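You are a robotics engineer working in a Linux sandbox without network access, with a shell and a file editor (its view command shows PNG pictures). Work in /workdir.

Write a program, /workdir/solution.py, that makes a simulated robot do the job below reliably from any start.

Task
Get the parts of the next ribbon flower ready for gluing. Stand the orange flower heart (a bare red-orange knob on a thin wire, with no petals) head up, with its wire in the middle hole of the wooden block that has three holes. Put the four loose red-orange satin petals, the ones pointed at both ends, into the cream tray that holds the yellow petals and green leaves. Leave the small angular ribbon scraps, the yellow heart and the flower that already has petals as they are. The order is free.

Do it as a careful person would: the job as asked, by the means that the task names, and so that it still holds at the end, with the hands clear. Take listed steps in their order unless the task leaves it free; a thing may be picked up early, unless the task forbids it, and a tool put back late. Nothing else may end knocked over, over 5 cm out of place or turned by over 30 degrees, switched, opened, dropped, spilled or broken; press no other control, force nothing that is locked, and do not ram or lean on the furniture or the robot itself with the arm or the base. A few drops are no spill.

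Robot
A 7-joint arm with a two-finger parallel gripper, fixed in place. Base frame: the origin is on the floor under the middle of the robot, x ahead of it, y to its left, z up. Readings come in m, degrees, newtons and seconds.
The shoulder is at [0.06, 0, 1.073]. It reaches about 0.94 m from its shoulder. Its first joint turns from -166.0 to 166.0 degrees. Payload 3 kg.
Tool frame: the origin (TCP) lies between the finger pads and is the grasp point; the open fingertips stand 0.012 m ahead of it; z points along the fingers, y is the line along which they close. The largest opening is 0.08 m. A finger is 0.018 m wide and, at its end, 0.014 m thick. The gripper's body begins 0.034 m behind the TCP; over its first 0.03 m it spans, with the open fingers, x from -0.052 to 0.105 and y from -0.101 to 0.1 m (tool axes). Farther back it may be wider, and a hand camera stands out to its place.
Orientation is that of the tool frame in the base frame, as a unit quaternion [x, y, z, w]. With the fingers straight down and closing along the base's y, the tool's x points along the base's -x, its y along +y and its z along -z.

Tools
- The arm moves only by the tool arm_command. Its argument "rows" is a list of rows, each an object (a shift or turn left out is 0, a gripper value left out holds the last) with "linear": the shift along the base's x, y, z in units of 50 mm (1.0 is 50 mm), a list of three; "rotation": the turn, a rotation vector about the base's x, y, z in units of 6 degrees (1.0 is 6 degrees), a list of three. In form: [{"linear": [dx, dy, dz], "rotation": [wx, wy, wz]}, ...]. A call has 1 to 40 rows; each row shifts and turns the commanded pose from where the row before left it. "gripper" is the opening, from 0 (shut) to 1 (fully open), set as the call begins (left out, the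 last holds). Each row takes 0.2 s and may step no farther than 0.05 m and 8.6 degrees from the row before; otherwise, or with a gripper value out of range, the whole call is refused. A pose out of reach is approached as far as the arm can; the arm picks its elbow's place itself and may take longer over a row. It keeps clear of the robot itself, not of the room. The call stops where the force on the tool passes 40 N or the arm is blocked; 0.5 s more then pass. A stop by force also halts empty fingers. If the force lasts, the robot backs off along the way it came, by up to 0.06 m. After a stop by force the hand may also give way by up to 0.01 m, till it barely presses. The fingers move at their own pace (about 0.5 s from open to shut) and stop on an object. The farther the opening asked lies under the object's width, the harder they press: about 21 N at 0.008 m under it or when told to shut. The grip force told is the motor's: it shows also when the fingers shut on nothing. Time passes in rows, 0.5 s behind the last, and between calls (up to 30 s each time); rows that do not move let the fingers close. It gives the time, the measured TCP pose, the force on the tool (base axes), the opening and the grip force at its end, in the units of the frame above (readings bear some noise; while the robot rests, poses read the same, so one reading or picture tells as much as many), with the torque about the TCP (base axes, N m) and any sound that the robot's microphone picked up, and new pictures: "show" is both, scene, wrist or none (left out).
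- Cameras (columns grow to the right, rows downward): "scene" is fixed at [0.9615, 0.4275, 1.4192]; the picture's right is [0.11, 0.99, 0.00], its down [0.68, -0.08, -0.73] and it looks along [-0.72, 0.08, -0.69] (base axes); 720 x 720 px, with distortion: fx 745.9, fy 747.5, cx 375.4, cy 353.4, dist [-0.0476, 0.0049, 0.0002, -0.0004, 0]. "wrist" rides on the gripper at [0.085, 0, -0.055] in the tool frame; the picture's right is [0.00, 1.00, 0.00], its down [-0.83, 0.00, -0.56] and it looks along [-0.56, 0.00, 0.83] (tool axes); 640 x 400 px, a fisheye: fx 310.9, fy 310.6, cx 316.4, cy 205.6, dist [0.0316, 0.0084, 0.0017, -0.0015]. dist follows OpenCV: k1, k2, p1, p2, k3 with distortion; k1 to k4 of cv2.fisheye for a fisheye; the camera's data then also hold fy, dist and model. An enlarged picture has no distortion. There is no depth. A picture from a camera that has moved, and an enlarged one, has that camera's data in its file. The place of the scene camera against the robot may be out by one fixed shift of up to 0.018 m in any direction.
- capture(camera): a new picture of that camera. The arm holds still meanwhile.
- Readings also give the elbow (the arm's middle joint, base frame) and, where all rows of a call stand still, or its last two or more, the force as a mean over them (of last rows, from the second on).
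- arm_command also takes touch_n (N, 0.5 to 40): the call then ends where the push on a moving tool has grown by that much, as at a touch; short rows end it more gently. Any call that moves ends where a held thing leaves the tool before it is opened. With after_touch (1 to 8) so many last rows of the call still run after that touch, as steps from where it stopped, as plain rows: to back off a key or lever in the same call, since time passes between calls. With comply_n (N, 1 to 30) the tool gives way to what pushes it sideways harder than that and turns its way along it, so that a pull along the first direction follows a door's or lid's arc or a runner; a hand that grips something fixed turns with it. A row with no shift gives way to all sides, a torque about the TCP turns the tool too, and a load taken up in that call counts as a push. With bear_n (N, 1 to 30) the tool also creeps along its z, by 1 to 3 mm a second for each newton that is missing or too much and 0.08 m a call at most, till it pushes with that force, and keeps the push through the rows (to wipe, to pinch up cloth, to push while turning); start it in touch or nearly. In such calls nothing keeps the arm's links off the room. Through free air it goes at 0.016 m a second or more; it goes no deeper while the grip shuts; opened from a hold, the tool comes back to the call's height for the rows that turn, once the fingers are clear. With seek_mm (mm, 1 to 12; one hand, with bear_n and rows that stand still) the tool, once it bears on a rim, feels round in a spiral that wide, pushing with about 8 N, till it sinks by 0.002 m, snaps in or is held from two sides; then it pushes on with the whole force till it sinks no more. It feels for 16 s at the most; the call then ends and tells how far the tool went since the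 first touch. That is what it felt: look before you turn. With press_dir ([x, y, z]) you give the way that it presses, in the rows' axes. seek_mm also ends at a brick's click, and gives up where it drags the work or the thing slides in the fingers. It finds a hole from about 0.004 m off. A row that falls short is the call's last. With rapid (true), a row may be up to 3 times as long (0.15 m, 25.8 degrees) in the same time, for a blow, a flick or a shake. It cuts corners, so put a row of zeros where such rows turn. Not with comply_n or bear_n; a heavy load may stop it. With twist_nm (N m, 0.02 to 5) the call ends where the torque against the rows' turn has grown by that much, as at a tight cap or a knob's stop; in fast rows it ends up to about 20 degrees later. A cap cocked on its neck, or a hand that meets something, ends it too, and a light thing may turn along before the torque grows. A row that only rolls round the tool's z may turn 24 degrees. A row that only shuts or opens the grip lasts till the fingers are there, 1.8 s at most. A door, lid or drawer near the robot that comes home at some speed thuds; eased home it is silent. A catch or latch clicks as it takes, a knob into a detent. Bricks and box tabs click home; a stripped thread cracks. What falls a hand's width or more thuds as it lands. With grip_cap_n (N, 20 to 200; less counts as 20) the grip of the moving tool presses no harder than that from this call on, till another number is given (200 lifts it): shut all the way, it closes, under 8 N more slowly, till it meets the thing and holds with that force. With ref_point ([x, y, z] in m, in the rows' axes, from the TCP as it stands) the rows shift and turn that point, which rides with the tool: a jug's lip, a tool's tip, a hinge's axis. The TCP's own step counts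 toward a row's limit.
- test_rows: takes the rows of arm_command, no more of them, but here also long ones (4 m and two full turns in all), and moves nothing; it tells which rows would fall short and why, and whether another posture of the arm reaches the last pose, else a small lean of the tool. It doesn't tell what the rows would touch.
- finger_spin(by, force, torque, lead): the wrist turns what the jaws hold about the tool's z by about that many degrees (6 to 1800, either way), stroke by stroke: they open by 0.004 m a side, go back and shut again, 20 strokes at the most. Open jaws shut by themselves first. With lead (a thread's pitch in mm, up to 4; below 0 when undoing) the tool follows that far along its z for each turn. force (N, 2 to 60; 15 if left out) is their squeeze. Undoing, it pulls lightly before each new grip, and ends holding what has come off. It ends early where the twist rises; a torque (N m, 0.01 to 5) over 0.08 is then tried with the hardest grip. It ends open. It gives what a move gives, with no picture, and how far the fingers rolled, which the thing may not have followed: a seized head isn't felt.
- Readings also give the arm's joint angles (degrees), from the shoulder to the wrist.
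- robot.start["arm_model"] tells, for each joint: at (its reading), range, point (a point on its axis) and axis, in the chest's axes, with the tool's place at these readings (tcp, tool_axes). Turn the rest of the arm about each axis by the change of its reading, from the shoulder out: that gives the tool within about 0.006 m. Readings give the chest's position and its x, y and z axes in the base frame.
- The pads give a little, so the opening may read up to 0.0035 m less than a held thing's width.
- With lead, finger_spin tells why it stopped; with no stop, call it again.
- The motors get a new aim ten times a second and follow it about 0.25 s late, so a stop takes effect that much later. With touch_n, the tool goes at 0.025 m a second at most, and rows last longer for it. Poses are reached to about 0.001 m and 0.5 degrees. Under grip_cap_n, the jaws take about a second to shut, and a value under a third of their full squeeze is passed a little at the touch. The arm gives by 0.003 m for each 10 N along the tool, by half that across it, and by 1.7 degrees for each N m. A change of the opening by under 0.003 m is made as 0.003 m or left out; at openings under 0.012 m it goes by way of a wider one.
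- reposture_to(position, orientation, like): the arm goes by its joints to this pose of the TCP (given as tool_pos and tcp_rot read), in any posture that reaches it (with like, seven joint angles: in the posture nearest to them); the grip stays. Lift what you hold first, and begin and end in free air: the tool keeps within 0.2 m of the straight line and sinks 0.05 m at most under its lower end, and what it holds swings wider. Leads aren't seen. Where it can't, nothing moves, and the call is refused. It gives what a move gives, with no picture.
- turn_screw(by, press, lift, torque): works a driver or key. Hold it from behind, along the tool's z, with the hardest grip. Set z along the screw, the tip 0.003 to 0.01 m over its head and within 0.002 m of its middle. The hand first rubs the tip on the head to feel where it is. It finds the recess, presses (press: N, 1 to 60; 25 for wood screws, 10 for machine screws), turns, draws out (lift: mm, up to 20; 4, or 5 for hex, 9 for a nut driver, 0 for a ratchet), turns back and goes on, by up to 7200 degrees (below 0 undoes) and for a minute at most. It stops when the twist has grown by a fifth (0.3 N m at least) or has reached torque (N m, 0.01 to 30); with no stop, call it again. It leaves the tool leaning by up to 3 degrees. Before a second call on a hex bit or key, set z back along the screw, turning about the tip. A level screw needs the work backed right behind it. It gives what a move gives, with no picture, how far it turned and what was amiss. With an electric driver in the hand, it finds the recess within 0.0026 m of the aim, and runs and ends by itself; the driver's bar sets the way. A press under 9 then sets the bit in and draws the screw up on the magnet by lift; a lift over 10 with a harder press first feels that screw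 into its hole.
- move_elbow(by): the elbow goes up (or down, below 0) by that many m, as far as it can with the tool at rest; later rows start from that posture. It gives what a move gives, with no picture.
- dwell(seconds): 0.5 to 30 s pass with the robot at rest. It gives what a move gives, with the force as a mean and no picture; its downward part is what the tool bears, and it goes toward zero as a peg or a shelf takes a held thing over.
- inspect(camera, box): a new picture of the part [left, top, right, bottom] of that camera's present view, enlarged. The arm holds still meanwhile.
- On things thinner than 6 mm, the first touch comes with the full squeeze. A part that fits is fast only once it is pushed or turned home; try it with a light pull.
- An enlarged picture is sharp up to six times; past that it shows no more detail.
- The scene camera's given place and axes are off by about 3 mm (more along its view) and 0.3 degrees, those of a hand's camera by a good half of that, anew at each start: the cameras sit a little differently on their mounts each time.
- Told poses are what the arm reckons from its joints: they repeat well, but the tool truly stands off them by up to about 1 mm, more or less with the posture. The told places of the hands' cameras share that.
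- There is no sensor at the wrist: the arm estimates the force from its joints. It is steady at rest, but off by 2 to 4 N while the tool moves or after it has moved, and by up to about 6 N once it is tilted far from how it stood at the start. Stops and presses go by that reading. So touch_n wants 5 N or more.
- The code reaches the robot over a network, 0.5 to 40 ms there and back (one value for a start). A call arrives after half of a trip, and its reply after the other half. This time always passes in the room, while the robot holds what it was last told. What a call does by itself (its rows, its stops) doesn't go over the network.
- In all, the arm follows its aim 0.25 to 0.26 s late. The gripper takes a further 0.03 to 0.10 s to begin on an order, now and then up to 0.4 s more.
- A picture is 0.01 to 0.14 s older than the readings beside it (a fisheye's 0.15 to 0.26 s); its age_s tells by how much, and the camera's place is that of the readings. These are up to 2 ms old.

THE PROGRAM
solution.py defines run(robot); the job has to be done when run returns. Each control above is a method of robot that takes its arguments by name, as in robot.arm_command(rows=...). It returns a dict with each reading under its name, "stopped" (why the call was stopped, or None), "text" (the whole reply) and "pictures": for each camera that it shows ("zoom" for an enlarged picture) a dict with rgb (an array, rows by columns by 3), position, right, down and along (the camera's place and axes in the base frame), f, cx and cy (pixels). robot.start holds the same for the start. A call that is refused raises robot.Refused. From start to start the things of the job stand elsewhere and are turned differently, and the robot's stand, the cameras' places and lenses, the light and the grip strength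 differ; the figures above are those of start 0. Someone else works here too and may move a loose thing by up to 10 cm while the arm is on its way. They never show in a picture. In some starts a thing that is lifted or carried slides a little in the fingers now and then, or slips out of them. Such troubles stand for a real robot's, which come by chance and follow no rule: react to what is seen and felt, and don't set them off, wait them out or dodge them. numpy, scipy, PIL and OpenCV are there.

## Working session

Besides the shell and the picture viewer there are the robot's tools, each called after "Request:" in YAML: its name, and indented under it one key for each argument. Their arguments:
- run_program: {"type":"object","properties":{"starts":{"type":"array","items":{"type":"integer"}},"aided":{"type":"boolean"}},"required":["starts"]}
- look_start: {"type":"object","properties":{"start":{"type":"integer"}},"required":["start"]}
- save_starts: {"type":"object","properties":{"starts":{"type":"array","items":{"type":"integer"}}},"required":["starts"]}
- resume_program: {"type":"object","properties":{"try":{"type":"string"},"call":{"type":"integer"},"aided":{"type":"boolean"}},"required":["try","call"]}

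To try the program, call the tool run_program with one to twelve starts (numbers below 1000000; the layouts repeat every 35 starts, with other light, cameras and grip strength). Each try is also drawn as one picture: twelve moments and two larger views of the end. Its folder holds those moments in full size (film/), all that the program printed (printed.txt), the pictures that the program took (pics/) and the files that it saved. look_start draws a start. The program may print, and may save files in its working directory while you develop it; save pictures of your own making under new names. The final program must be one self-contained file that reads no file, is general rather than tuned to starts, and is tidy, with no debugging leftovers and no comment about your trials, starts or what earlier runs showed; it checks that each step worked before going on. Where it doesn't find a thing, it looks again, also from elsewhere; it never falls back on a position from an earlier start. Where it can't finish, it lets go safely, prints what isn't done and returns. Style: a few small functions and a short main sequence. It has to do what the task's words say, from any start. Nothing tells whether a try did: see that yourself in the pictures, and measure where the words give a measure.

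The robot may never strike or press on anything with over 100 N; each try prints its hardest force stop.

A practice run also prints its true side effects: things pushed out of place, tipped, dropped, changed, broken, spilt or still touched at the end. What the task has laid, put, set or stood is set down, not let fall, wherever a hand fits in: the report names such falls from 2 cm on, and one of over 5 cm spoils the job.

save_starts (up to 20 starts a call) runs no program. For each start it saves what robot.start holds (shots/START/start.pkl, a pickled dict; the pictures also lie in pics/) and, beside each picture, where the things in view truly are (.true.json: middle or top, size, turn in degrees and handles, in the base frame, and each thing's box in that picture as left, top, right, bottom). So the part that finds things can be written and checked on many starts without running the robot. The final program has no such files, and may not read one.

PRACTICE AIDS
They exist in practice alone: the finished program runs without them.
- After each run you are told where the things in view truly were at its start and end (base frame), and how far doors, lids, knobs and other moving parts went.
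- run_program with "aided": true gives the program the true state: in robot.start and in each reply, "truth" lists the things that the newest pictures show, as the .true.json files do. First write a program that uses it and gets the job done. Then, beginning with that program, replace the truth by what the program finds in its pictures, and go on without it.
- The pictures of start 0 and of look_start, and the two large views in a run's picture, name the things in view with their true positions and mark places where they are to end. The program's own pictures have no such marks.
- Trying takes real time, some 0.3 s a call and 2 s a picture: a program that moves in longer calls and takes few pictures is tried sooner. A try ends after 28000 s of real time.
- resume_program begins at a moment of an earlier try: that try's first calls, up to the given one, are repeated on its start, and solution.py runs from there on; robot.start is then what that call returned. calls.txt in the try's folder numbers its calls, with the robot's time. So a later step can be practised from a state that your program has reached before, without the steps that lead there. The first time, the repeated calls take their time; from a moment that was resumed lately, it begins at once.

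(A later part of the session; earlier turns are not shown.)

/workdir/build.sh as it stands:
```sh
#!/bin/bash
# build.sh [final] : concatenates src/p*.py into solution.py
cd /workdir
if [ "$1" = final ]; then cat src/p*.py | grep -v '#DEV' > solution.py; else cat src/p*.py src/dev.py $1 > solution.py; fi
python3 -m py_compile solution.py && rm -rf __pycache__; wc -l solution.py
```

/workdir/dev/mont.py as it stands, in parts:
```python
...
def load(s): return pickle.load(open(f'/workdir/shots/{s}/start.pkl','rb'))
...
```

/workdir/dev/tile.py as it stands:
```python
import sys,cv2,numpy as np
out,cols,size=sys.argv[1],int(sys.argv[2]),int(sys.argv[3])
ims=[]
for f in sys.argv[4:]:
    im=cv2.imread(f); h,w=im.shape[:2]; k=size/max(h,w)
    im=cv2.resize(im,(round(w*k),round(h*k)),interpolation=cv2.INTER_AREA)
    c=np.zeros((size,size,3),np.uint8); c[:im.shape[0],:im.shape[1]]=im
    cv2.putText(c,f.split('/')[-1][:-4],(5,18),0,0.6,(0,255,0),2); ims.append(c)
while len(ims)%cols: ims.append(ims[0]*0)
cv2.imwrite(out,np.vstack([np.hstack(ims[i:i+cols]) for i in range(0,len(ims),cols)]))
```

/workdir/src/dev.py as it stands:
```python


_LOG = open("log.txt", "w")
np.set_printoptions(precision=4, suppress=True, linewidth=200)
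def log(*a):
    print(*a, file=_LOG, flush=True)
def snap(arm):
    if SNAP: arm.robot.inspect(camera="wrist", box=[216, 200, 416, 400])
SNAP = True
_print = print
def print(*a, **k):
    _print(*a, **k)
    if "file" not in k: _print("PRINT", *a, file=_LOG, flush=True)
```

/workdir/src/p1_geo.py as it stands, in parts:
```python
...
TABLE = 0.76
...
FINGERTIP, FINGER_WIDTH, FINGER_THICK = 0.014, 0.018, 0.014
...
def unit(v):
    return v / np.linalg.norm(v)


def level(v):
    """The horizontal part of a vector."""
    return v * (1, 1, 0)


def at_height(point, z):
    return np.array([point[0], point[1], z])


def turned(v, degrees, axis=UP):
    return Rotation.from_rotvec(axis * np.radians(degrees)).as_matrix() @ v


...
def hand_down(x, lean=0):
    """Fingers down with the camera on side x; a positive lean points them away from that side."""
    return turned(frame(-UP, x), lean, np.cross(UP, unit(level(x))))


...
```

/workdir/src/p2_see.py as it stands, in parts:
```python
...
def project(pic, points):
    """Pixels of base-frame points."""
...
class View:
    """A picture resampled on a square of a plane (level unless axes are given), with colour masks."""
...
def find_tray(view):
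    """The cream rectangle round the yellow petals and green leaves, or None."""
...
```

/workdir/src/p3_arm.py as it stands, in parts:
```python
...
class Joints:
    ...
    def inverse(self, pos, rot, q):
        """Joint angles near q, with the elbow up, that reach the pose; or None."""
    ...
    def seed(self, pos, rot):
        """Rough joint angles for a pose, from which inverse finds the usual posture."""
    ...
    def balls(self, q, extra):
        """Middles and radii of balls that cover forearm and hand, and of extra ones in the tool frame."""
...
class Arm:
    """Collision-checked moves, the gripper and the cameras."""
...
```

View /tmp/a.png

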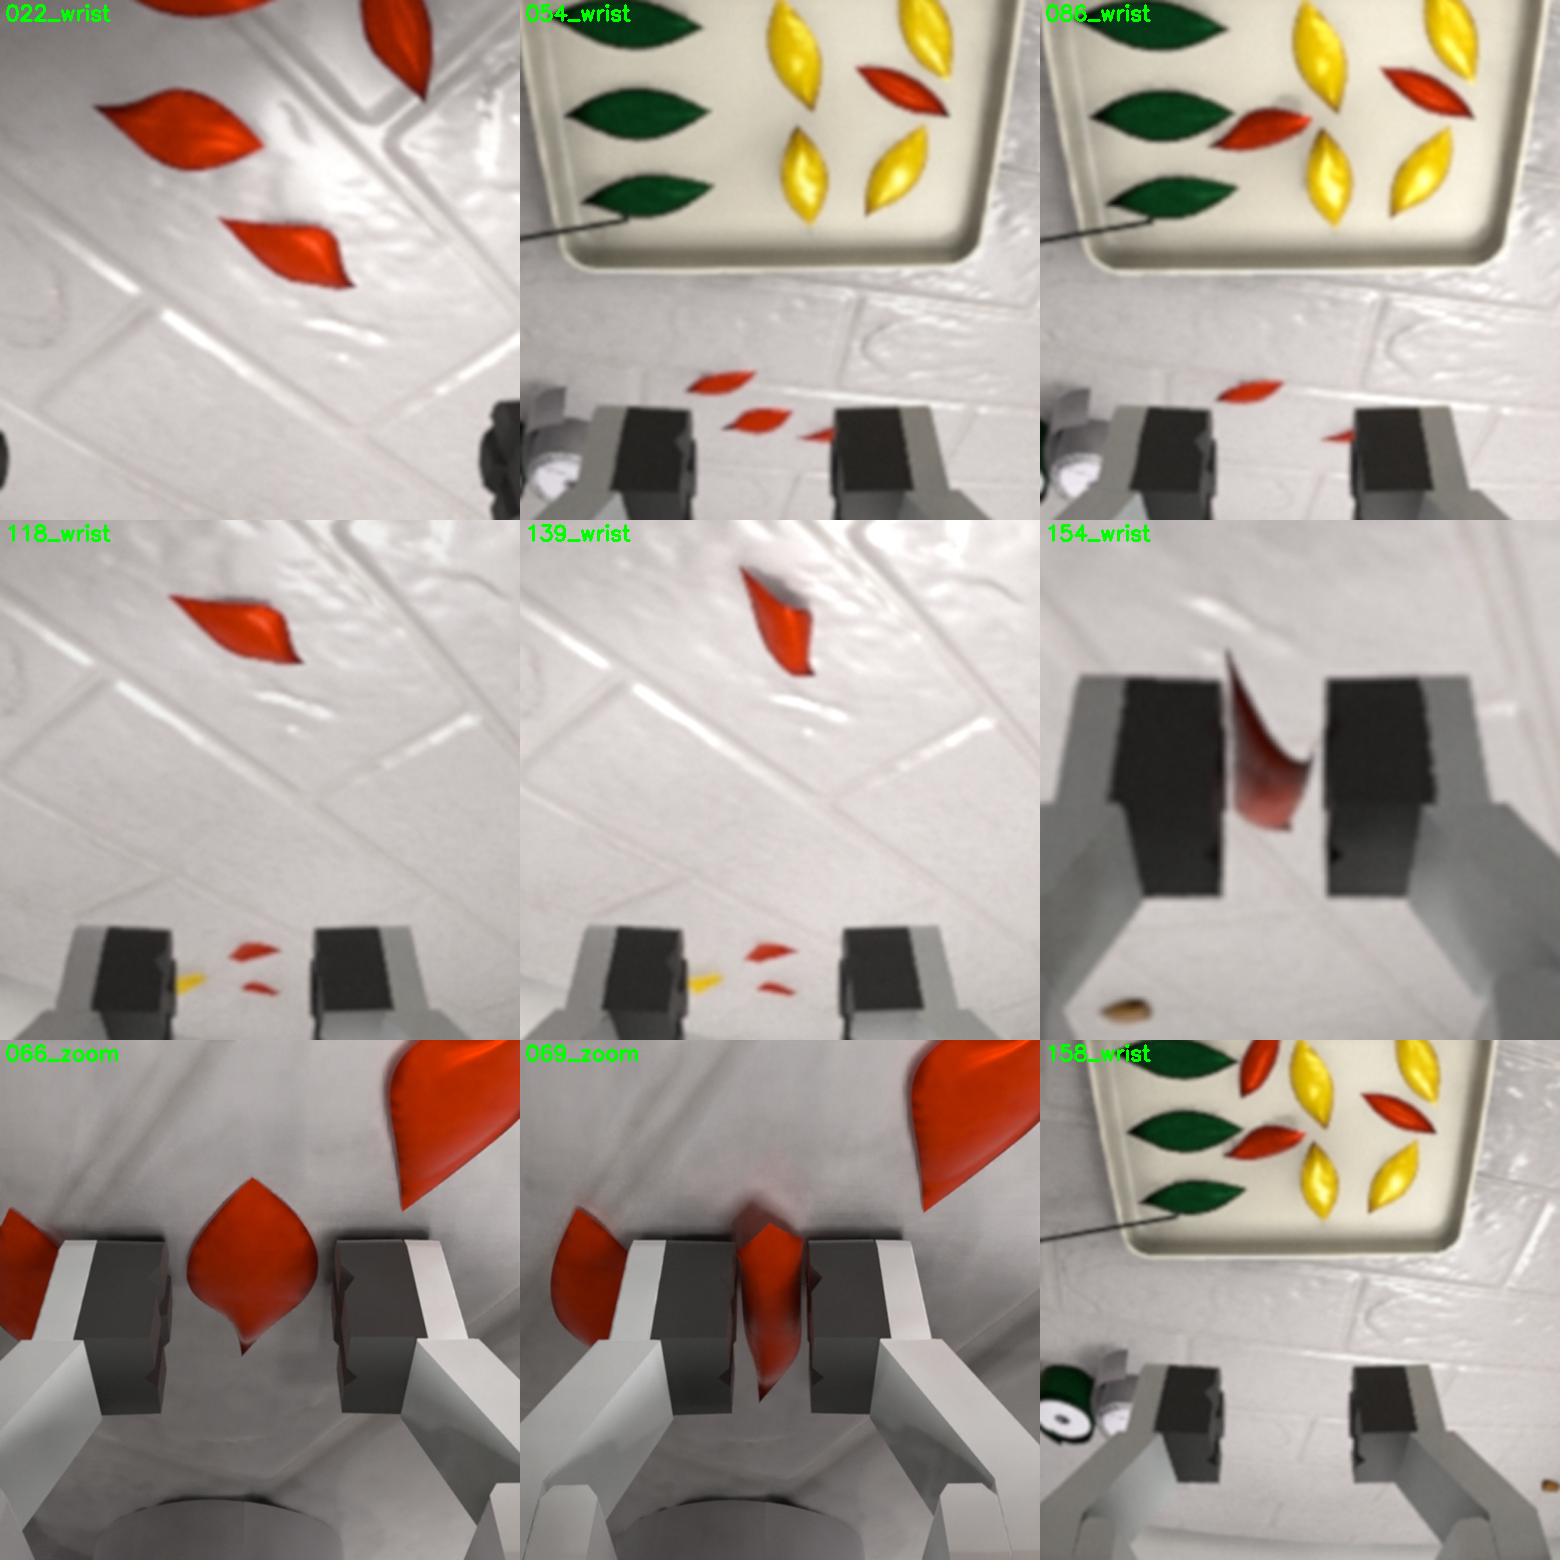

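```bash
cd /workdir; ls runs/011_start0/film; cat runs/011_start0/printed.txt | head -30; P=runs/011_start0/pics; python3 dev/tile.py /tmp/a.png 2 800 $P/012_scene.png $P/163_scene.png $P/160_wrist.png $P/177_wrist.png
```

```text
00_0s.png
01_22s.png
02_61s.png
03_85s.png
04_109s.png
05_159s.png
06_192s.png
07_256s.png
08_305s.png
09_372s.png
10_471s.png
11_516s.png
petals: the petal was not caught
petals: the petal was not caught
petals: no loose petal is to be seen
petals: no loose petal is to be seen
petals: no loose petal is to be seen
petals: no loose petal is to be seen
petals: no loose petal is to be seen
petals: no loose petal is to be seen
petals: no loose petal is to be seen
petals: no loose petal is to be seen
petals: no loose petal is to be seen
RESULT 3 True
```

View /tmp/a.png

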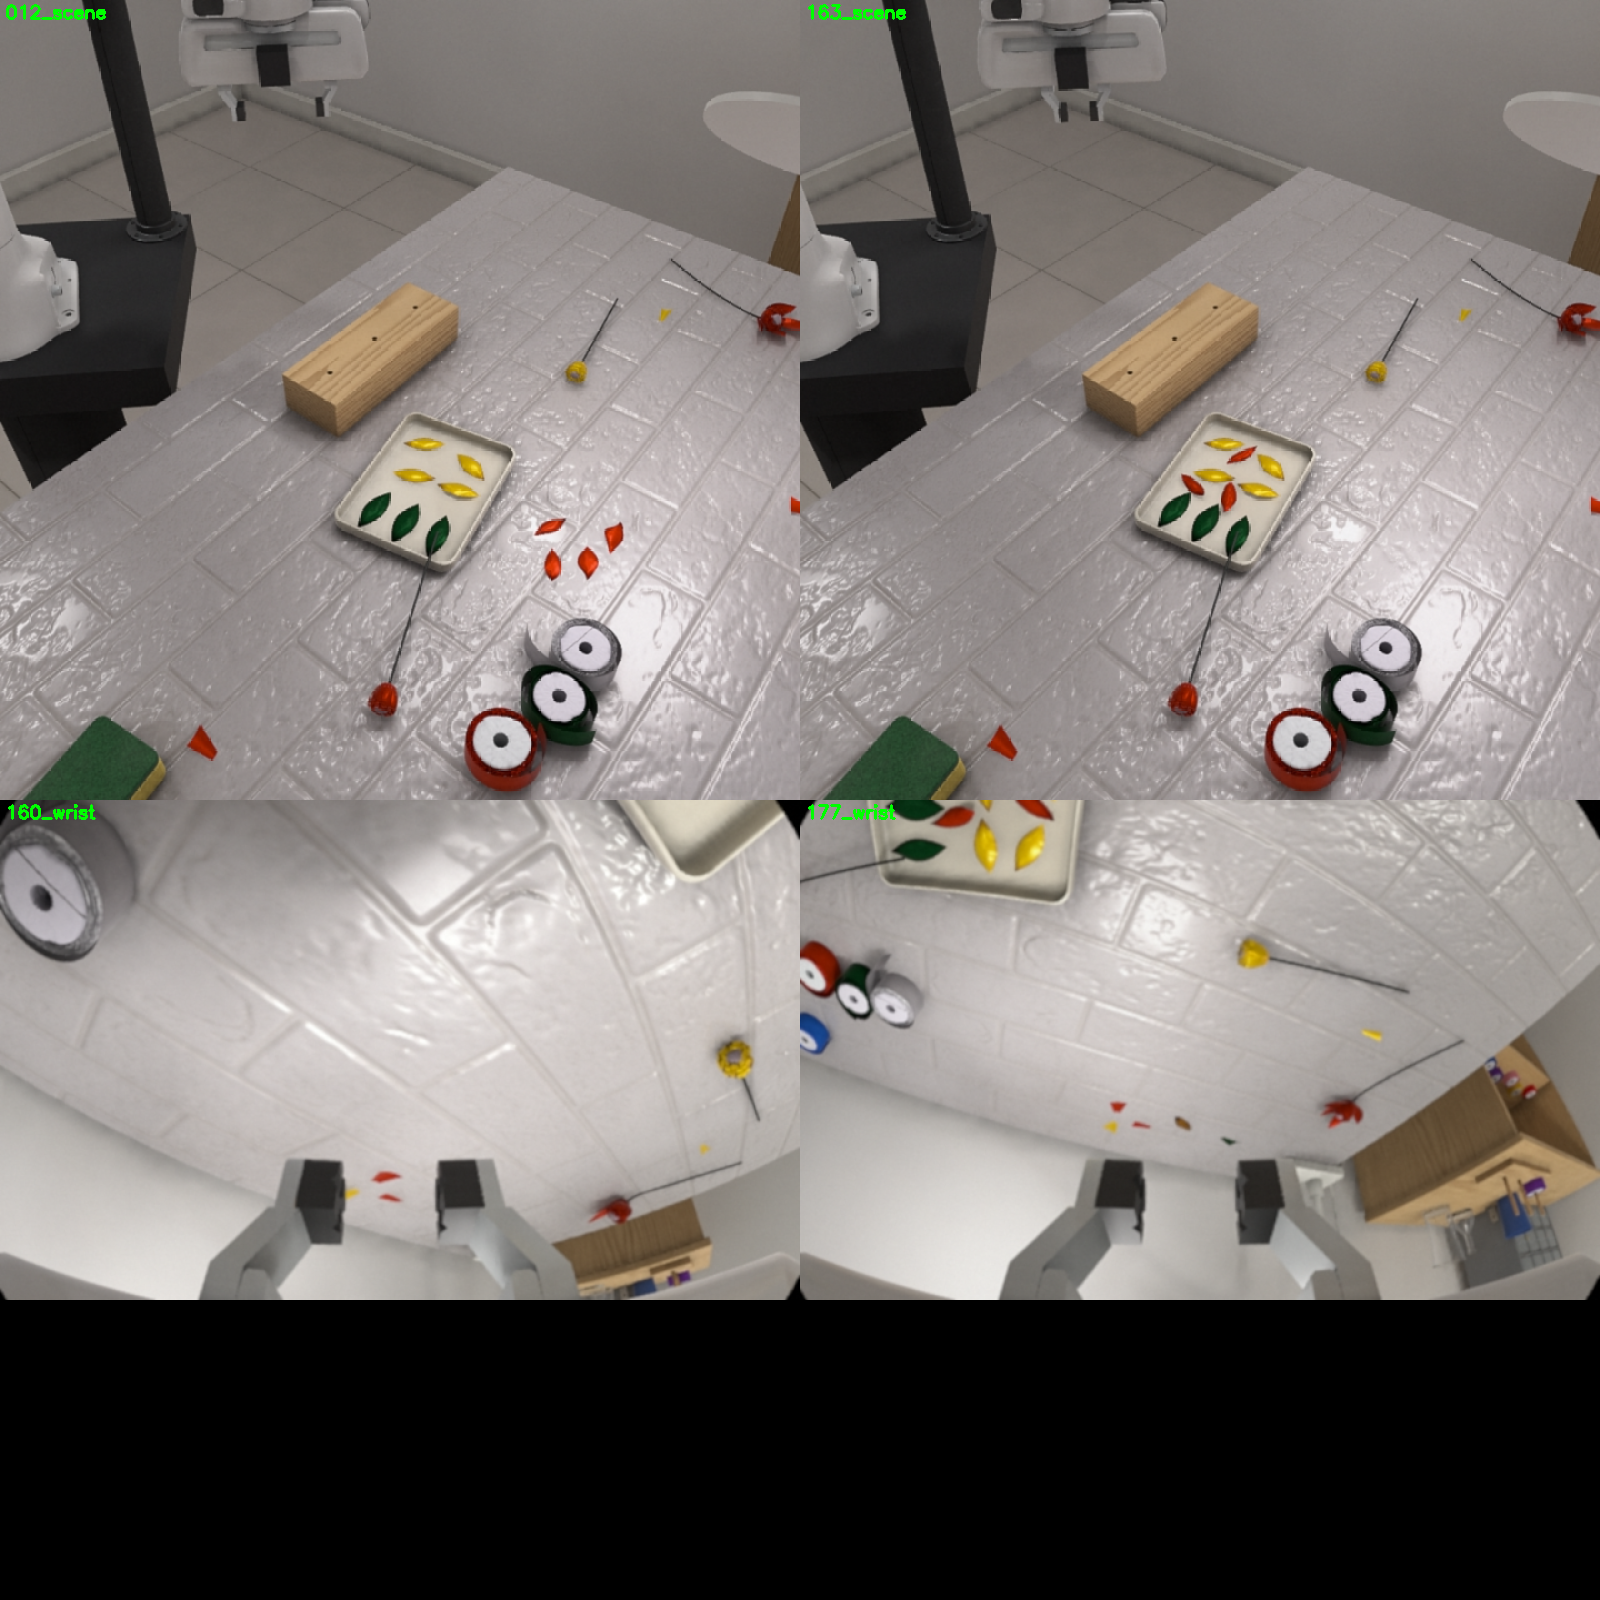

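```bash
cd /workdir; sed -n 136,152p runs/011_start0/calls.txt | cut -c1-200; head -5 runs/011_start0/calls.txt; cat dev/base.py | head -60
```

```text
136 184.7 s capture
137 192.5 s arm_command
138 192.5 s capture
139 193.0 s inspect
140 193.1 s inspect
141 193.2 s inspect
142 193.3 s inspect
143 193.4 s inspect
144 198.8 s arm_command
145 198.8 s capture
146 201.7 s arm_command
147 201.8 s capture
148 206.5 s arm_command
149 206.5 s capture
150 209.6 s arm_command
151 209.6 s capture
152 213.4 s arm_command
1 0.0 s capture
2 0.1 s inspect
3 8.7 s arm_command
4 8.7 s capture
5 17.5 s arm_command
import pickle
import cv2
import numpy as np
from scipy.spatial.transform import Rotation as Rot

UP = np.array([0.0, 0.0, 1.0])
def unit(v):
    v=np.asarray(v,float); return v/np.linalg.norm(v)
def frame(z, x):
    z=unit(z); x=unit(x-z*np.dot(x,z)); return np.column_stack([x,np.cross(z,x),z])
def down(yaw):
    return frame(-UP, np.array([np.cos(yaw),np.sin(yaw),0]))
def project(pic, pts):
    q=(np.asarray(pts,float)-pic['position'])@np.array([pic['right'],pic['down'],pic['along']]).T
    x,y,z=q[...,0],q[...,1],q[...,2]
    k=pic.get('dist')
    if pic.get('model')=='fisheye':
        r=np.hypot(x,y)+1e-12; t=np.arctan2(r,z); t2=t*t
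        s=t*(1+t2*(k[0]+t2*(k[1]+t2*(k[2]+t2*k[3]))))/r; u,v=x*s,y*s
    else:
        u,v=x/z,y/z
        if k is not None:
            r2=u*u+v*v; s=1+r2*(k[0]+r2*(k[1]+r2*k[4]))
            u,v=u*s+2*k[2]*u*v+k[3]*(r2+2*u*u), v*s+k[2]*(r2+2*v*v)+2*k[3]*u*v
    return np.stack([pic['cx']+pic['f']*u, pic['cy']+pic.get('fy',pic['f'])*v],-1)
class Arm:
    def __init__(s, robot):
        s.robot=robot; s.take(robot.start); s.cp,s.cr=s.pos,s.rot
    def take(s, r):
        s.last=r; s.pos=np.array(r['tool_pos']); s.rot=Rot.from_quat(r['tcp_rot']).as_matrix(); return r
    def rows(s,pos,rot,step=0.03,turn=6):
        d=np.asarray(pos)-s.cp; w=Rot.from_matrix(rot@s.cr.T).as_rotvec(degrees=True)
        n=int(max(1,np.ceil(np.linalg.norm(d)/step),np.ceil(np.linalg.norm(w)/turn)))
        return [{'linear':list(d/n/0.05),'rotation':list(w/n/6)}]*n
    def move(s,pos,rot=None,step=0.03,turn=6,**kw):
        rot=s.cr if rot is None else rot
        rows=s.rows(pos,rot,step,turn)
        for i in range(0,len(rows),40):
            r=s.take(s.robot.arm_command(rows=rows[i:i+40],**kw))
            if r['stopped']: break
        s.cp,s.cr=(s.pos,s.rot) if r['stopped'] else (np.array(pos,float),rot)
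        print('move',np.round(pos,4),'err mm',np.round((s.pos-pos)*1e3,1),'deg',round(float(np.degrees(Rot.from_matrix(rot@s.rot.T).magnitude())),2),r['stopped'],'F',r['ft_force'],'w',r['grip_width'],r['grip_force'])
        return r
    def grip(s,w,**kw):
        r=s.take(s.robot.arm_command(rows=[{}]*3,gripper=w/0.08,**kw)); print('grip',w,r['grip_width'],r['grip_force'],r['ft_force'],r['tool_pos']); return r
    def pic(s,cam):
        r=s.robot.capture(camera=cam); return r['pictures'][cam]
    def zoom(s,cam,pic,pt,half):
        u,v=project(pic,pt)
        H,W=pic['rgb'].shape[:2]
        u=min(max(u,half),W-half); v=min(max(v,half),H-half)
        r=s.robot.inspect(camera=cam,box=[int(u-half),int(v-half),int(u+half),int(v+half)])
        return r['pictures']['zoom']
```

```bash
cd /workdir; awk '{print}' runs/011_start0/calls.txt | sed -n 120,137p; python3 - <<'E'
import os,re
P=sorted(f for f in os.listdir('/workdir/runs/011_start0/pics') if f.endswith('png') and not f.startswith('000'))
C=[l.split() for l in open('/workdir/runs/011_start0/calls.txt')]
C=[c for c in C if c[3] in('capture','inspect')]
for p,c in zip(P,C):
    if p[:3] in('133','150','152','154','158'): print(p,c)
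E
```

```text
120 166.0 s capture
121 167.2 s arm_command
122 168.2 s arm_command
123 169.1 s arm_command
124 170.0 s arm_command
125 171.7 s arm_command
126 173.4 s arm_command
127 173.4 s inspect
128 174.6 s arm_command
129 174.6 s inspect
130 176.1 s arm_command
131 176.1 s capture
132 177.2 s arm_command
133 181.3 s arm_command
134 181.3 s capture
135 184.7 s arm_command
136 184.7 s capture
137 192.5 s arm_command
133_wrist.png ['112', '153.9', 's', 'capture']
150_zoom.png ['127', '173.4', 's', 'inspect']
152_zoom.png ['129', '174.6', 's', 'inspect']
154_wrist.png ['131', '176.1', 's', 'capture']
158_wrist.png ['134', '181.3', 's', 'capture']
```

```bash
cd /workdir; cat > solution.py <<'E'
def run(robot):
    def tr(r):
        print(r['t'], r['grip_width'], [(x.get('name'), x.get('middle')) for x in r.get('truth', []) if 'etal' in str(x.get('name')) and 'yellow' not in str(x.get('name'))])
    r=robot.arm_command(rows=[{}]*2, gripper=0.025/0.08, grip_cap_n=20, show='both'); tr(r)
    for i in range(3):
        r=robot.arm_command(rows=[{}]*2, show='both'); tr(r)
E
```

```text
(no output)
```

Request:
resume_program:
  try: "011_start0"
  call: 131
  aided: true

```text
start 0: the program ran to its end; ended at 180 s after 4 calls; force stops 0; side effects: none; picture: runs/012_start0/film.png
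truly, at the start (base frame, m): flower heart middle [0.56, 0.479, 0.775], turned 77.0 degrees; ribbon petal middle [0.513, 0.619, 0.761], its own corners [[0.525, 0.623, 0.76], [0.508, 0.627, 0.761], [0.503, 0.616, 0.761], [0.522, 0.611, 0.761]], 100% lying open; petal tray top [0.411, 0.513, 0.764], turned 56.0 degrees; ribbon petal middle [0.489, 0.686, 0.762], its own corners [[0.478, 0.682, 0.762], [0.485, 0.678, 0.762], [0.508, 0.677, 0.76], [0.478, 0.699, 0.76]], 100% lying open; ribbon petal middle [0.47, 0.626, 0.762], its own corners [[0.461, 0.634, 0.761], [0.468, 0.617, 0.762], [0.478, 0.623, 0.761], [0.472, 0.637, 0.761]], 100% lying open; ribbon petal middle [0.516, 0.653, 0.761], its own corners [[0.524, 0.658, 0.762], [0.51, 0.664, 0.761], [0.504, 0.649, 0.76], [0.517, 0.643, 0.76]], 100% lying open; flower stand middle [0.219, 0.474, 0.785], turned 45.0 degrees; ribbon petal middle [0.348, 0.517, 0.766], its own corners [[0.354, 0.507, 0.765], [0.356, 0.528, 0.765], [0.344, 0.529, 0.765], [0.34, 0.505, 0.764]], 100% lying open; ribbon petal middle [0.392, 0.5, 0.766], its own corners [[0.389, 0.514, 0.765], [0.382, 0.491, 0.765], [0.394, 0.486, 0.765], [0.401, 0.506, 0.765]], 100% lying open
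truly, at the end (base frame, m): flower heart middle [0.56, 0.479, 0.775], turned 77.0 degrees; ribbon petal middle [0.403, 0.477, 0.766], its own corners [[0.409, 0.488, 0.765], [0.394, 0.479, 0.765], [0.397, 0.468, 0.765], [0.415, 0.478, 0.765]], 100% lying open; petal tray top [0.411, 0.513, 0.764], turned 56.0 degrees; ribbon petal middle [0.69, 0.149, 0.768], its own corners [[0.687, 0.144, 0.775], [0.69, 0.151, 0.776], [0.706, 0.164, 0.769], [0.682, 0.137, 0.761]], 75% lying open; ribbon petal middle [0.367, 0.532, 0.766], its own corners [[0.357, 0.54, 0.765], [0.366, 0.523, 0.765], [0.375, 0.529, 0.765], [0.368, 0.542, 0.765]], 100% lying open; ribbon petal middle [0.425, 0.511, 0.768], its own corners [[0.433, 0.515, 0.766], [0.419, 0.52, 0.765], [0.413, 0.508, 0.767], [0.426, 0.503, 0.764]], 99% lying open; ribbon roll middle [0.613, 0.621, 0.772], turned -45.0 degrees; ribbon end middle [0.617, 0.615, 0.772], its own corners [[0.59, 0.634, 0.76], [0.582, 0.578, 0.76], [0.579, 0.58, 0.785], [0.59, 0.634, 0.785]], 16% lying open; ribbon petal middle [0.416, 0.543, 0.766], its own corners [[0.419, 0.532, 0.766], [0.427, 0.551, 0.766], [0.415, 0.557, 0.764], [0.405, 0.535, 0.764]], 100% lying open; ribbon petal middle [0.386, 0.561, 0.766], its own corners [[0.389, 0.572, 0.766], [0.371, 0.561, 0.765], [0.378, 0.55, 0.765], [0.399, 0.561, 0.764]], 100% lying open; ribbon leaf middle [0.471, 0.514, 0.766], its own corners [[0.487, 0.514, 0.765], [0.461, 0.528, 0.765], [0.455, 0.515, 0.765], [0.481, 0.501, 0.765]], 100% lying open; petal tray middle [0.411, 0.513, 0.768], turned 56.0 degrees; ribbon roll middle [0.656, 0.588, 0.772], turned -45.0 degrees; ribbon leaf middle [0.451, 0.485, 0.766], its own corners [[0.468, 0.483, 0.765], [0.443, 0.5, 0.765], [0.435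, 0.487, 0.765], [0.459, 0.471, 0.765]], 100% lying open; ribbon end middle [0.661, 0.589, 0.772], its own corners [[0.677, 0.578, 0.76], [0.686, 0.612, 0.76], [0.686, 0.612, 0.785], [0.677, 0.578, 0.785]], 15% lying open; ribbon petal middle [0.392, 0.5, 0.766], its own corners [[0.389, 0.514, 0.765], [0.382, 0.491, 0.765], [0.394, 0.486, 0.765], [0.401, 0.506, 0.765]], 100% lying open
177.2 0.0252 [('ribbon petal', None), ('petal tray', None), ('ribbon petal', None), ('ribbon petal', None), ('ribbon petal', None), ('ribbon petal', None), ('ribbon petal', None), ('petal tray', None), ('ribbon petal', None)]
178.2 0.0252 [('ribbon petal', None), ('petal tray', None), ('ribbon petal', None), ('ribbon petal', None), ('ribbon petal', None), ('ribbon petal', None), ('petal tray', None), ('ribbon petal', None)]
179.1 0.0252 [('ribbon petal', None), ('petal tray', None), ('ribbon petal', None), ('ribbon petal', None), ('ribbon petal', None), ('ribbon petal', None), ('ribbon petal', None), ('petal tray', None), ('ribbon petal', None)]
180.0 0.0252 [('ribbon petal', None), ('petal tray', None), ('ribbon petal', None), ('ribbon petal', None), ('ribbon petal', None), ('ribbon petal', None), ('ribbon petal', None), ('petal tray', None), ('ribbon petal', None)]
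```

```bash
cd /workdir; ls runs/012_start0/pics | grep png | tr '\n' ' '; P=runs/012_start0/pics; python3 dev/tile.py /tmp/a.png 2 700 $(ls $P/*.png | head -6)
```

```text
156_wrist.png 157_scene.png 157_wrist.png 158_scene.png 158_wrist.png 159_scene.png 159_wrist.png 160_scene.png 160_wrist.png 
```

View /tmp/a.png

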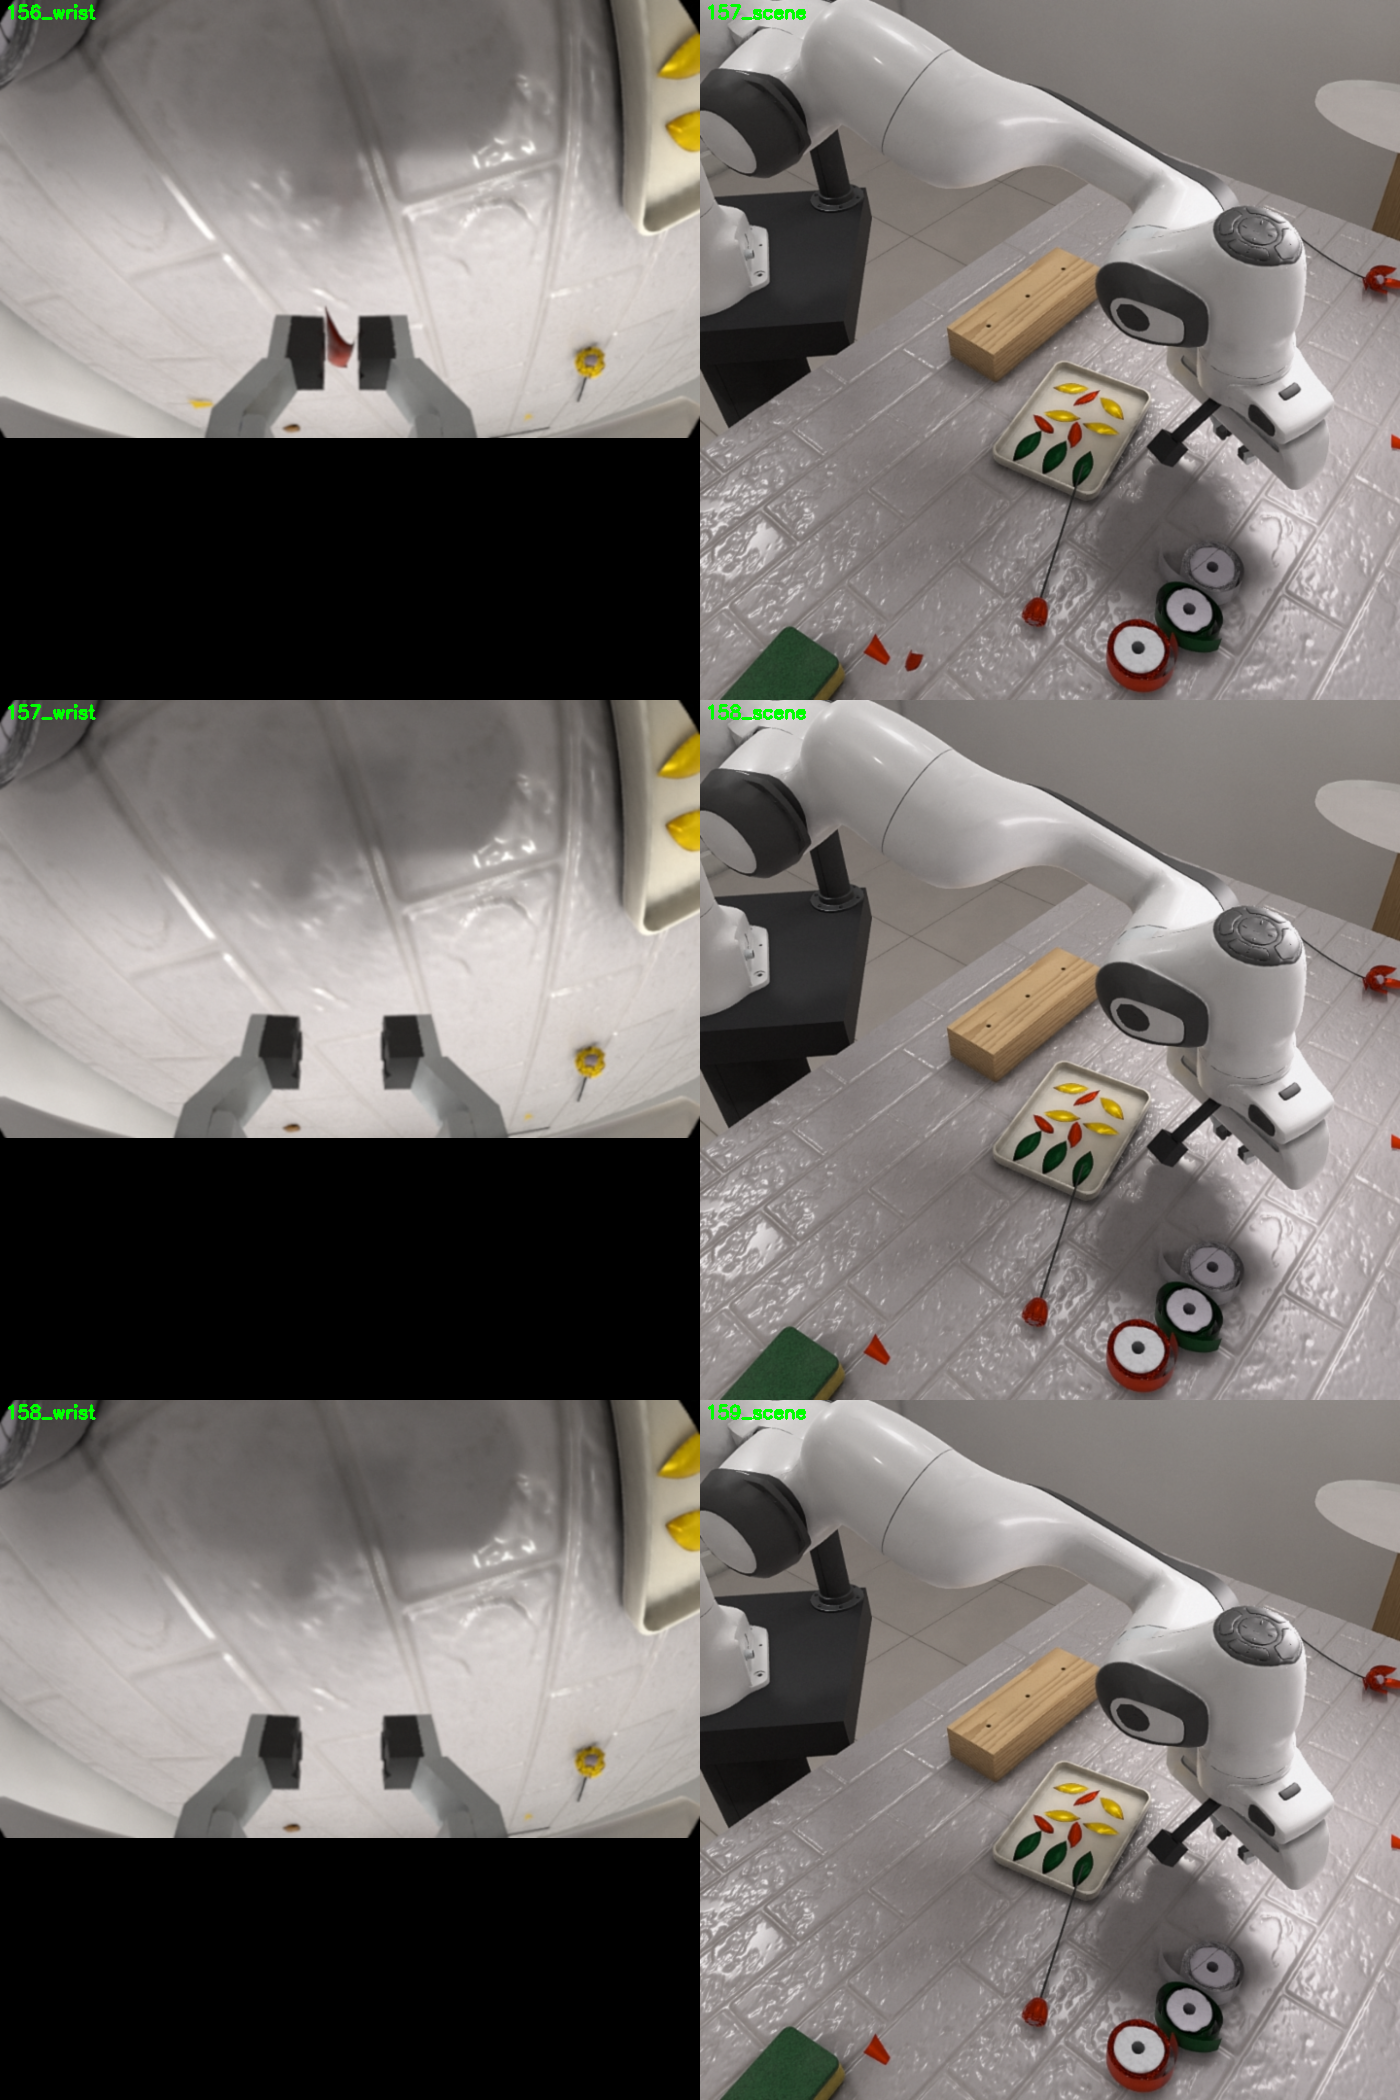

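```bash
cd /workdir
cat dev/mont.py; cat dev/t1.py; python3 -c "
import pickle
s=pickle.load(open('shots/0/start.pkl','rb')); print(s['arm_model']['range'])"
```

```text
import pickle,cv2,numpy as np,sys
def load(s): return pickle.load(open(f'/workdir/shots/{s}/start.pkl','rb'))
if __name__=='__main__':
    ss=[int(a) for a in sys.argv[2:]]
    ims=[]
    for s in ss:
        im=load(s)['pictures']['scene']['rgb'][:,:,::-1].copy()
        cv2.putText(im,str(s),(10,30),0,1,(0,255,0),2); ims.append(im)
    while len(ims)%3: ims.append(ims[0]*0)
    cv2.imwrite(sys.argv[1],np.vstack([np.hstack(ims[i:i+3]) for i in range(0,len(ims),3)]))
import sys,os,time,json,pickle
exec(open('/workdir/src/p1_geo.py').read()); exec(open('/workdir/src/p2_see.py').read())
from mont import load
def truth(s): return json.load(open(f'/workdir/shots/{s}/pics/000_scene.true.json'))['things']
for s in sorted(int(x) for x in os.listdir('/workdir/shots')):
    t0=time.time(); pic=load(s)['pictures']['scene']; T=truth(s)
    c=on_plane(pic['position'],pic['position']+pic['along'],UP*TABLE,UP)
    c=np.array([0.45,0.25,0])
    v=View(pic,at_height(c,TABLE+0.012),0.62,0.00125)
    tr=find_tray(v); tt=[t for t in T if t['name']=='petal tray'][0]; tc=np.array(tt.get('top',tt.get('centre')))
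    h=find_heart(v); th=[t for t in T if t['name']=='flower heart' and t['tilt']!=87][0]
    w=find_wood(View(pic,at_height(c,TABLE+0.03),0.62,0.003))
    P=np.array([t['centre'] for t in T if t['name']=='ribbon petal' and t['centre'][2]<0.7635]).mean(0)
    bl=P-([0.278,0.172,0] if P[1]>0.3 else [0.318,-0.075,0])
    e=lambda a,b:round(1e3*np.linalg.norm(level(a-b)))
    et=e(tr.centre,tc) if tr else 999; ea=round((np.degrees(np.arctan2(tr.axes[1,1],tr.axes[1,0]))-tt['yaw']+90)%180-90) if tr else 99
    eh=e(h.head+h.wire*0.08,np.array(th['centre'])) if h else 999
    ew=[e(x,bl) for x in w]
    bad=et>28 or abs(ea)>4 or eh>28 or not ew or ew[0]>45
    if bad or s<3: print(s,'tray',et,ea,'heart',eh,'wood',ew,round(time.time()-t0,1))
[[-164.0, 164.0], [-99.0, 99.0], [-164.0, 164.0], [6.0, 174.0], [-164.0, 164.0], [-33.0, 179.0], [-209.0, 119.0]]
```

```bash
cd /workdir; ./build.sh final >/dev/null; cp solution.py /tmp/sol.py; cat > dev/lay.py <<'E'
import sys,pickle,json,glob; sys.path.insert(0,'/tmp'); from sol import *
ims=[]
for s in map(int,sys.argv[1:]):
    st=pickle.load(open(f'/workdir/shots/{s}/start.pkl','rb')); pic=st['pictures']['scene']
    v=View(pic,np.array([0.3,0.5,0.77]),0.7,0.00125); tray=find_tray(v)
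    c=at_height(tray.centre+0.07*unit(level(tray.centre)),0.762)
    v=View(pic,c,0.2,0.001); px=project(pic,v.points).astype(np.float32)
    im=cv2.remap(np.ascontiguousarray(pic['rgb']),px[...,0],px[...,1],cv2.INTER_CUBIC)[...,::-1].copy()
    r=np.linalg.norm(level(v.points-(0.06,0,0)),axis=-1)
    im[np.abs(r-0.81)<0.0006]=(255,0,0)
    im=im[::-1].copy(); cv2.putText(im,str(s),(5,22),0,0.8,(0,255,0),2); ims.append(im)
while len(ims)%4: ims.append(ims[0]*0)
cv2.imwrite('/tmp/a.png',np.vstack([np.hstack(ims[i:i+4]) for i in range(0,len(ims),4)]))
E
python3 dev/lay.py 13 31 2 7 15 18 22 28 8 23 24 32
```

```text
(no output)
```

View /tmp/a.png

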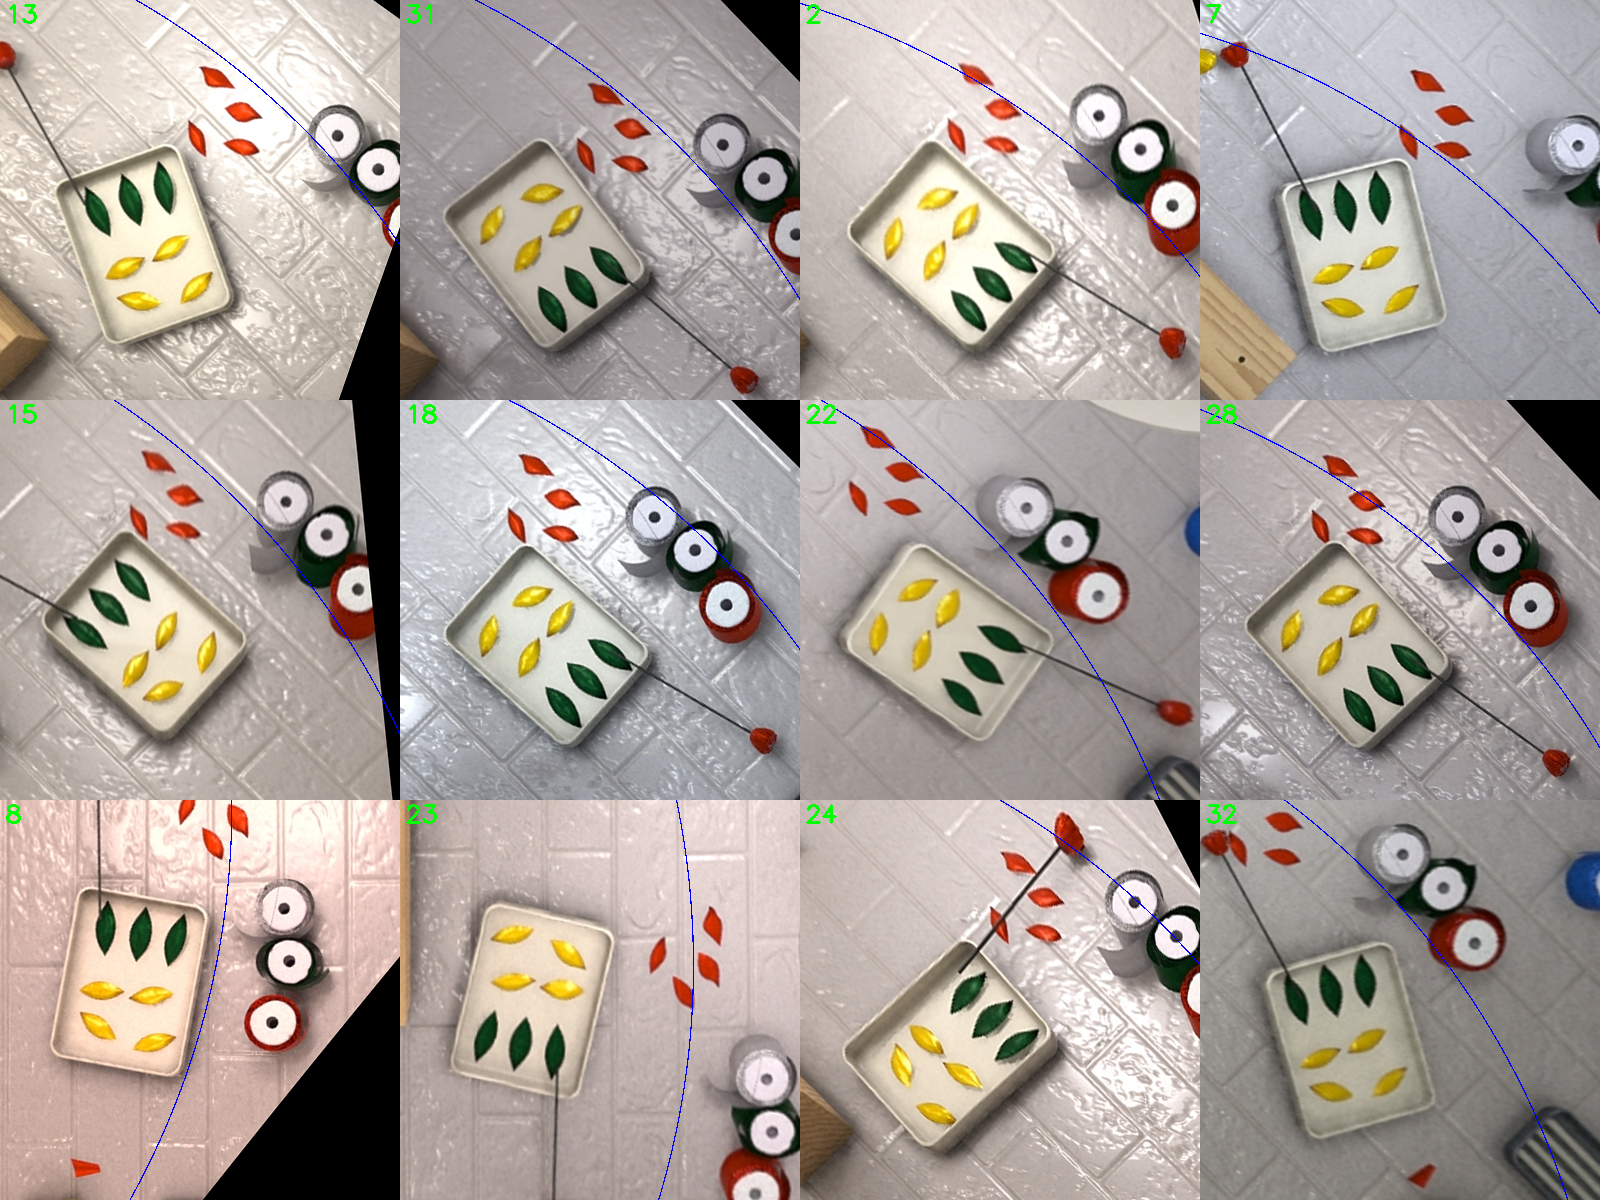

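```bash
cd /workdir; cat > /tmp/t.py <<'E'
import sys,pickle,json; sys.path.insert(0,'/tmp'); from sol import *
st=pickle.load(open('/workdir/shots/7/start.pkl','rb'))
class R: start=st
arm=Arm(R)
for low in (40,35,32):
  arm.joints.low[3]=np.radians(low)
  for cam,sg in (('in',1),('out',-1)):
    row=[]
    for lean in (0,5,10,15,20,25,30,35):
        out=turned(X,55); rot=hand_down(-out*sg,lean*sg); best=0;bc=0
        for r in np.arange(0.76,0.98,0.004):
            edge=rot@(-sg*FINGER_WIDTH/2*(lean>0),0,FINGERTIP)
            pos=np.array([0.06,0,TABLE])+r*out-edge
            q=arm.joints.inverse(pos,rot,arm.joints.seed(pos,rot))
            if q is not None:
                best=r; m,rad=arm.joints.balls(q,np.empty((0,4))); bc=(m[:,2]-rad).min()-TABLE
        row.append('%d:%.3f(%.0f)'%(lean,best,bc*1e3))
    print(low,cam,' '.join(row))
rs=[]
for s in range(35):
    T=json.load(open(f'/workdir/shots/{s}/pics/000_scene.true.json'))['things']
    P=np.array([t['centre'] for t in T if t['name']=='ribbon petal' and t['centre'][2]<0.7635])
    print(s,np.sort(np.hypot(P[:,0]-0.06,P[:,1])).round(3), end='; ' if s%3<2 else '\n')
E
python3 /tmp/t.py
```

```text
40 in 0:0.796(46) 5:0.820(39) 10:0.836(30) 15:0.852(20) 20:0.864(11) 25:0.876(1) 30:0.888(-10) 35:0.896(-20)
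40 out 0:0.796(46) 5:0.820(45) 10:0.836(40) 15:0.852(35) 20:0.864(30) 25:0.876(24) 30:0.888(18) 35:0.896(11)
35 in 0:0.800(46) 5:0.824(39) 10:0.840(30) 15:0.856(20) 20:0.868(11) 25:0.880(1) 30:0.888(-10) 35:0.896(-20)
35 out 0:0.796(46) 5:0.824(45) 10:0.840(40) 15:0.856(35) 20:0.868(30) 25:0.880(24) 30:0.888(18) 35:0.896(11)
32 in 0:0.800(46) 5:0.824(39) 10:0.844(30) 15:0.856(20) 20:0.872(11) 25:0.880(1) 30:0.892(-10) 35:0.900(-20)
32 out 0:0.800(46) 5:0.824(45) 10:0.840(40) 15:0.856(35) 20:0.872(30) 25:0.880(24) 30:0.892(18) 35:0.900(11)
0 [0.748 0.767 0.796 0.809]; 1 [0.798 0.817 0.845 0.857]; 2 [0.748 0.767 0.796 0.809]
3 [0.685 0.709 0.735 0.743]; 4 [0.691 0.711 0.739 0.751]; 5 [0.74  0.762 0.789 0.799]
6 [0.798 0.817 0.845 0.857]; 7 [0.798 0.817 0.845 0.857]; 8 [0.765 0.791 0.816 0.822]
9 [0.798 0.817 0.845 0.858]; 10 [0.668 0.691 0.718 0.726]; 11 [0.74  0.761 0.789 0.799]
12 [0.798 0.817 0.845 0.858]; 13 [0.735 0.758 0.784 0.793]; 14 [0.74  0.762 0.789 0.799]
15 [0.735 0.758 0.784 0.793]; 16 [0.798 0.817 0.845 0.857]; 17 [0.749 0.767 0.796 0.809]
18 [0.699 0.718 0.747 0.76 ]; 19 [0.685 0.709 0.735 0.743]; 20 [0.74  0.762 0.789 0.799]
21 [0.691 0.711 0.739 0.75 ]; 22 [0.74  0.762 0.789 0.799]; 23 [0.765 0.791 0.816 0.822]
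24 [0.691 0.711 0.739 0.75 ]; 25 [0.735 0.758 0.784 0.793]; 26 [0.74  0.761 0.789 0.799]
27 [0.798 0.817 0.845 0.858]; 28 [0.749 0.767 0.796 0.809]; 29 [0.749 0.767 0.796 0.809]
30 [0.749 0.767 0.796 0.809]; 31 [0.735 0.758 0.784 0.793]; 32 [0.74  0.761 0.789 0.799]
33 [0.699 0.718 0.747 0.76 ]; 34 [0.74  0.761 0.789 0.799]; 
```

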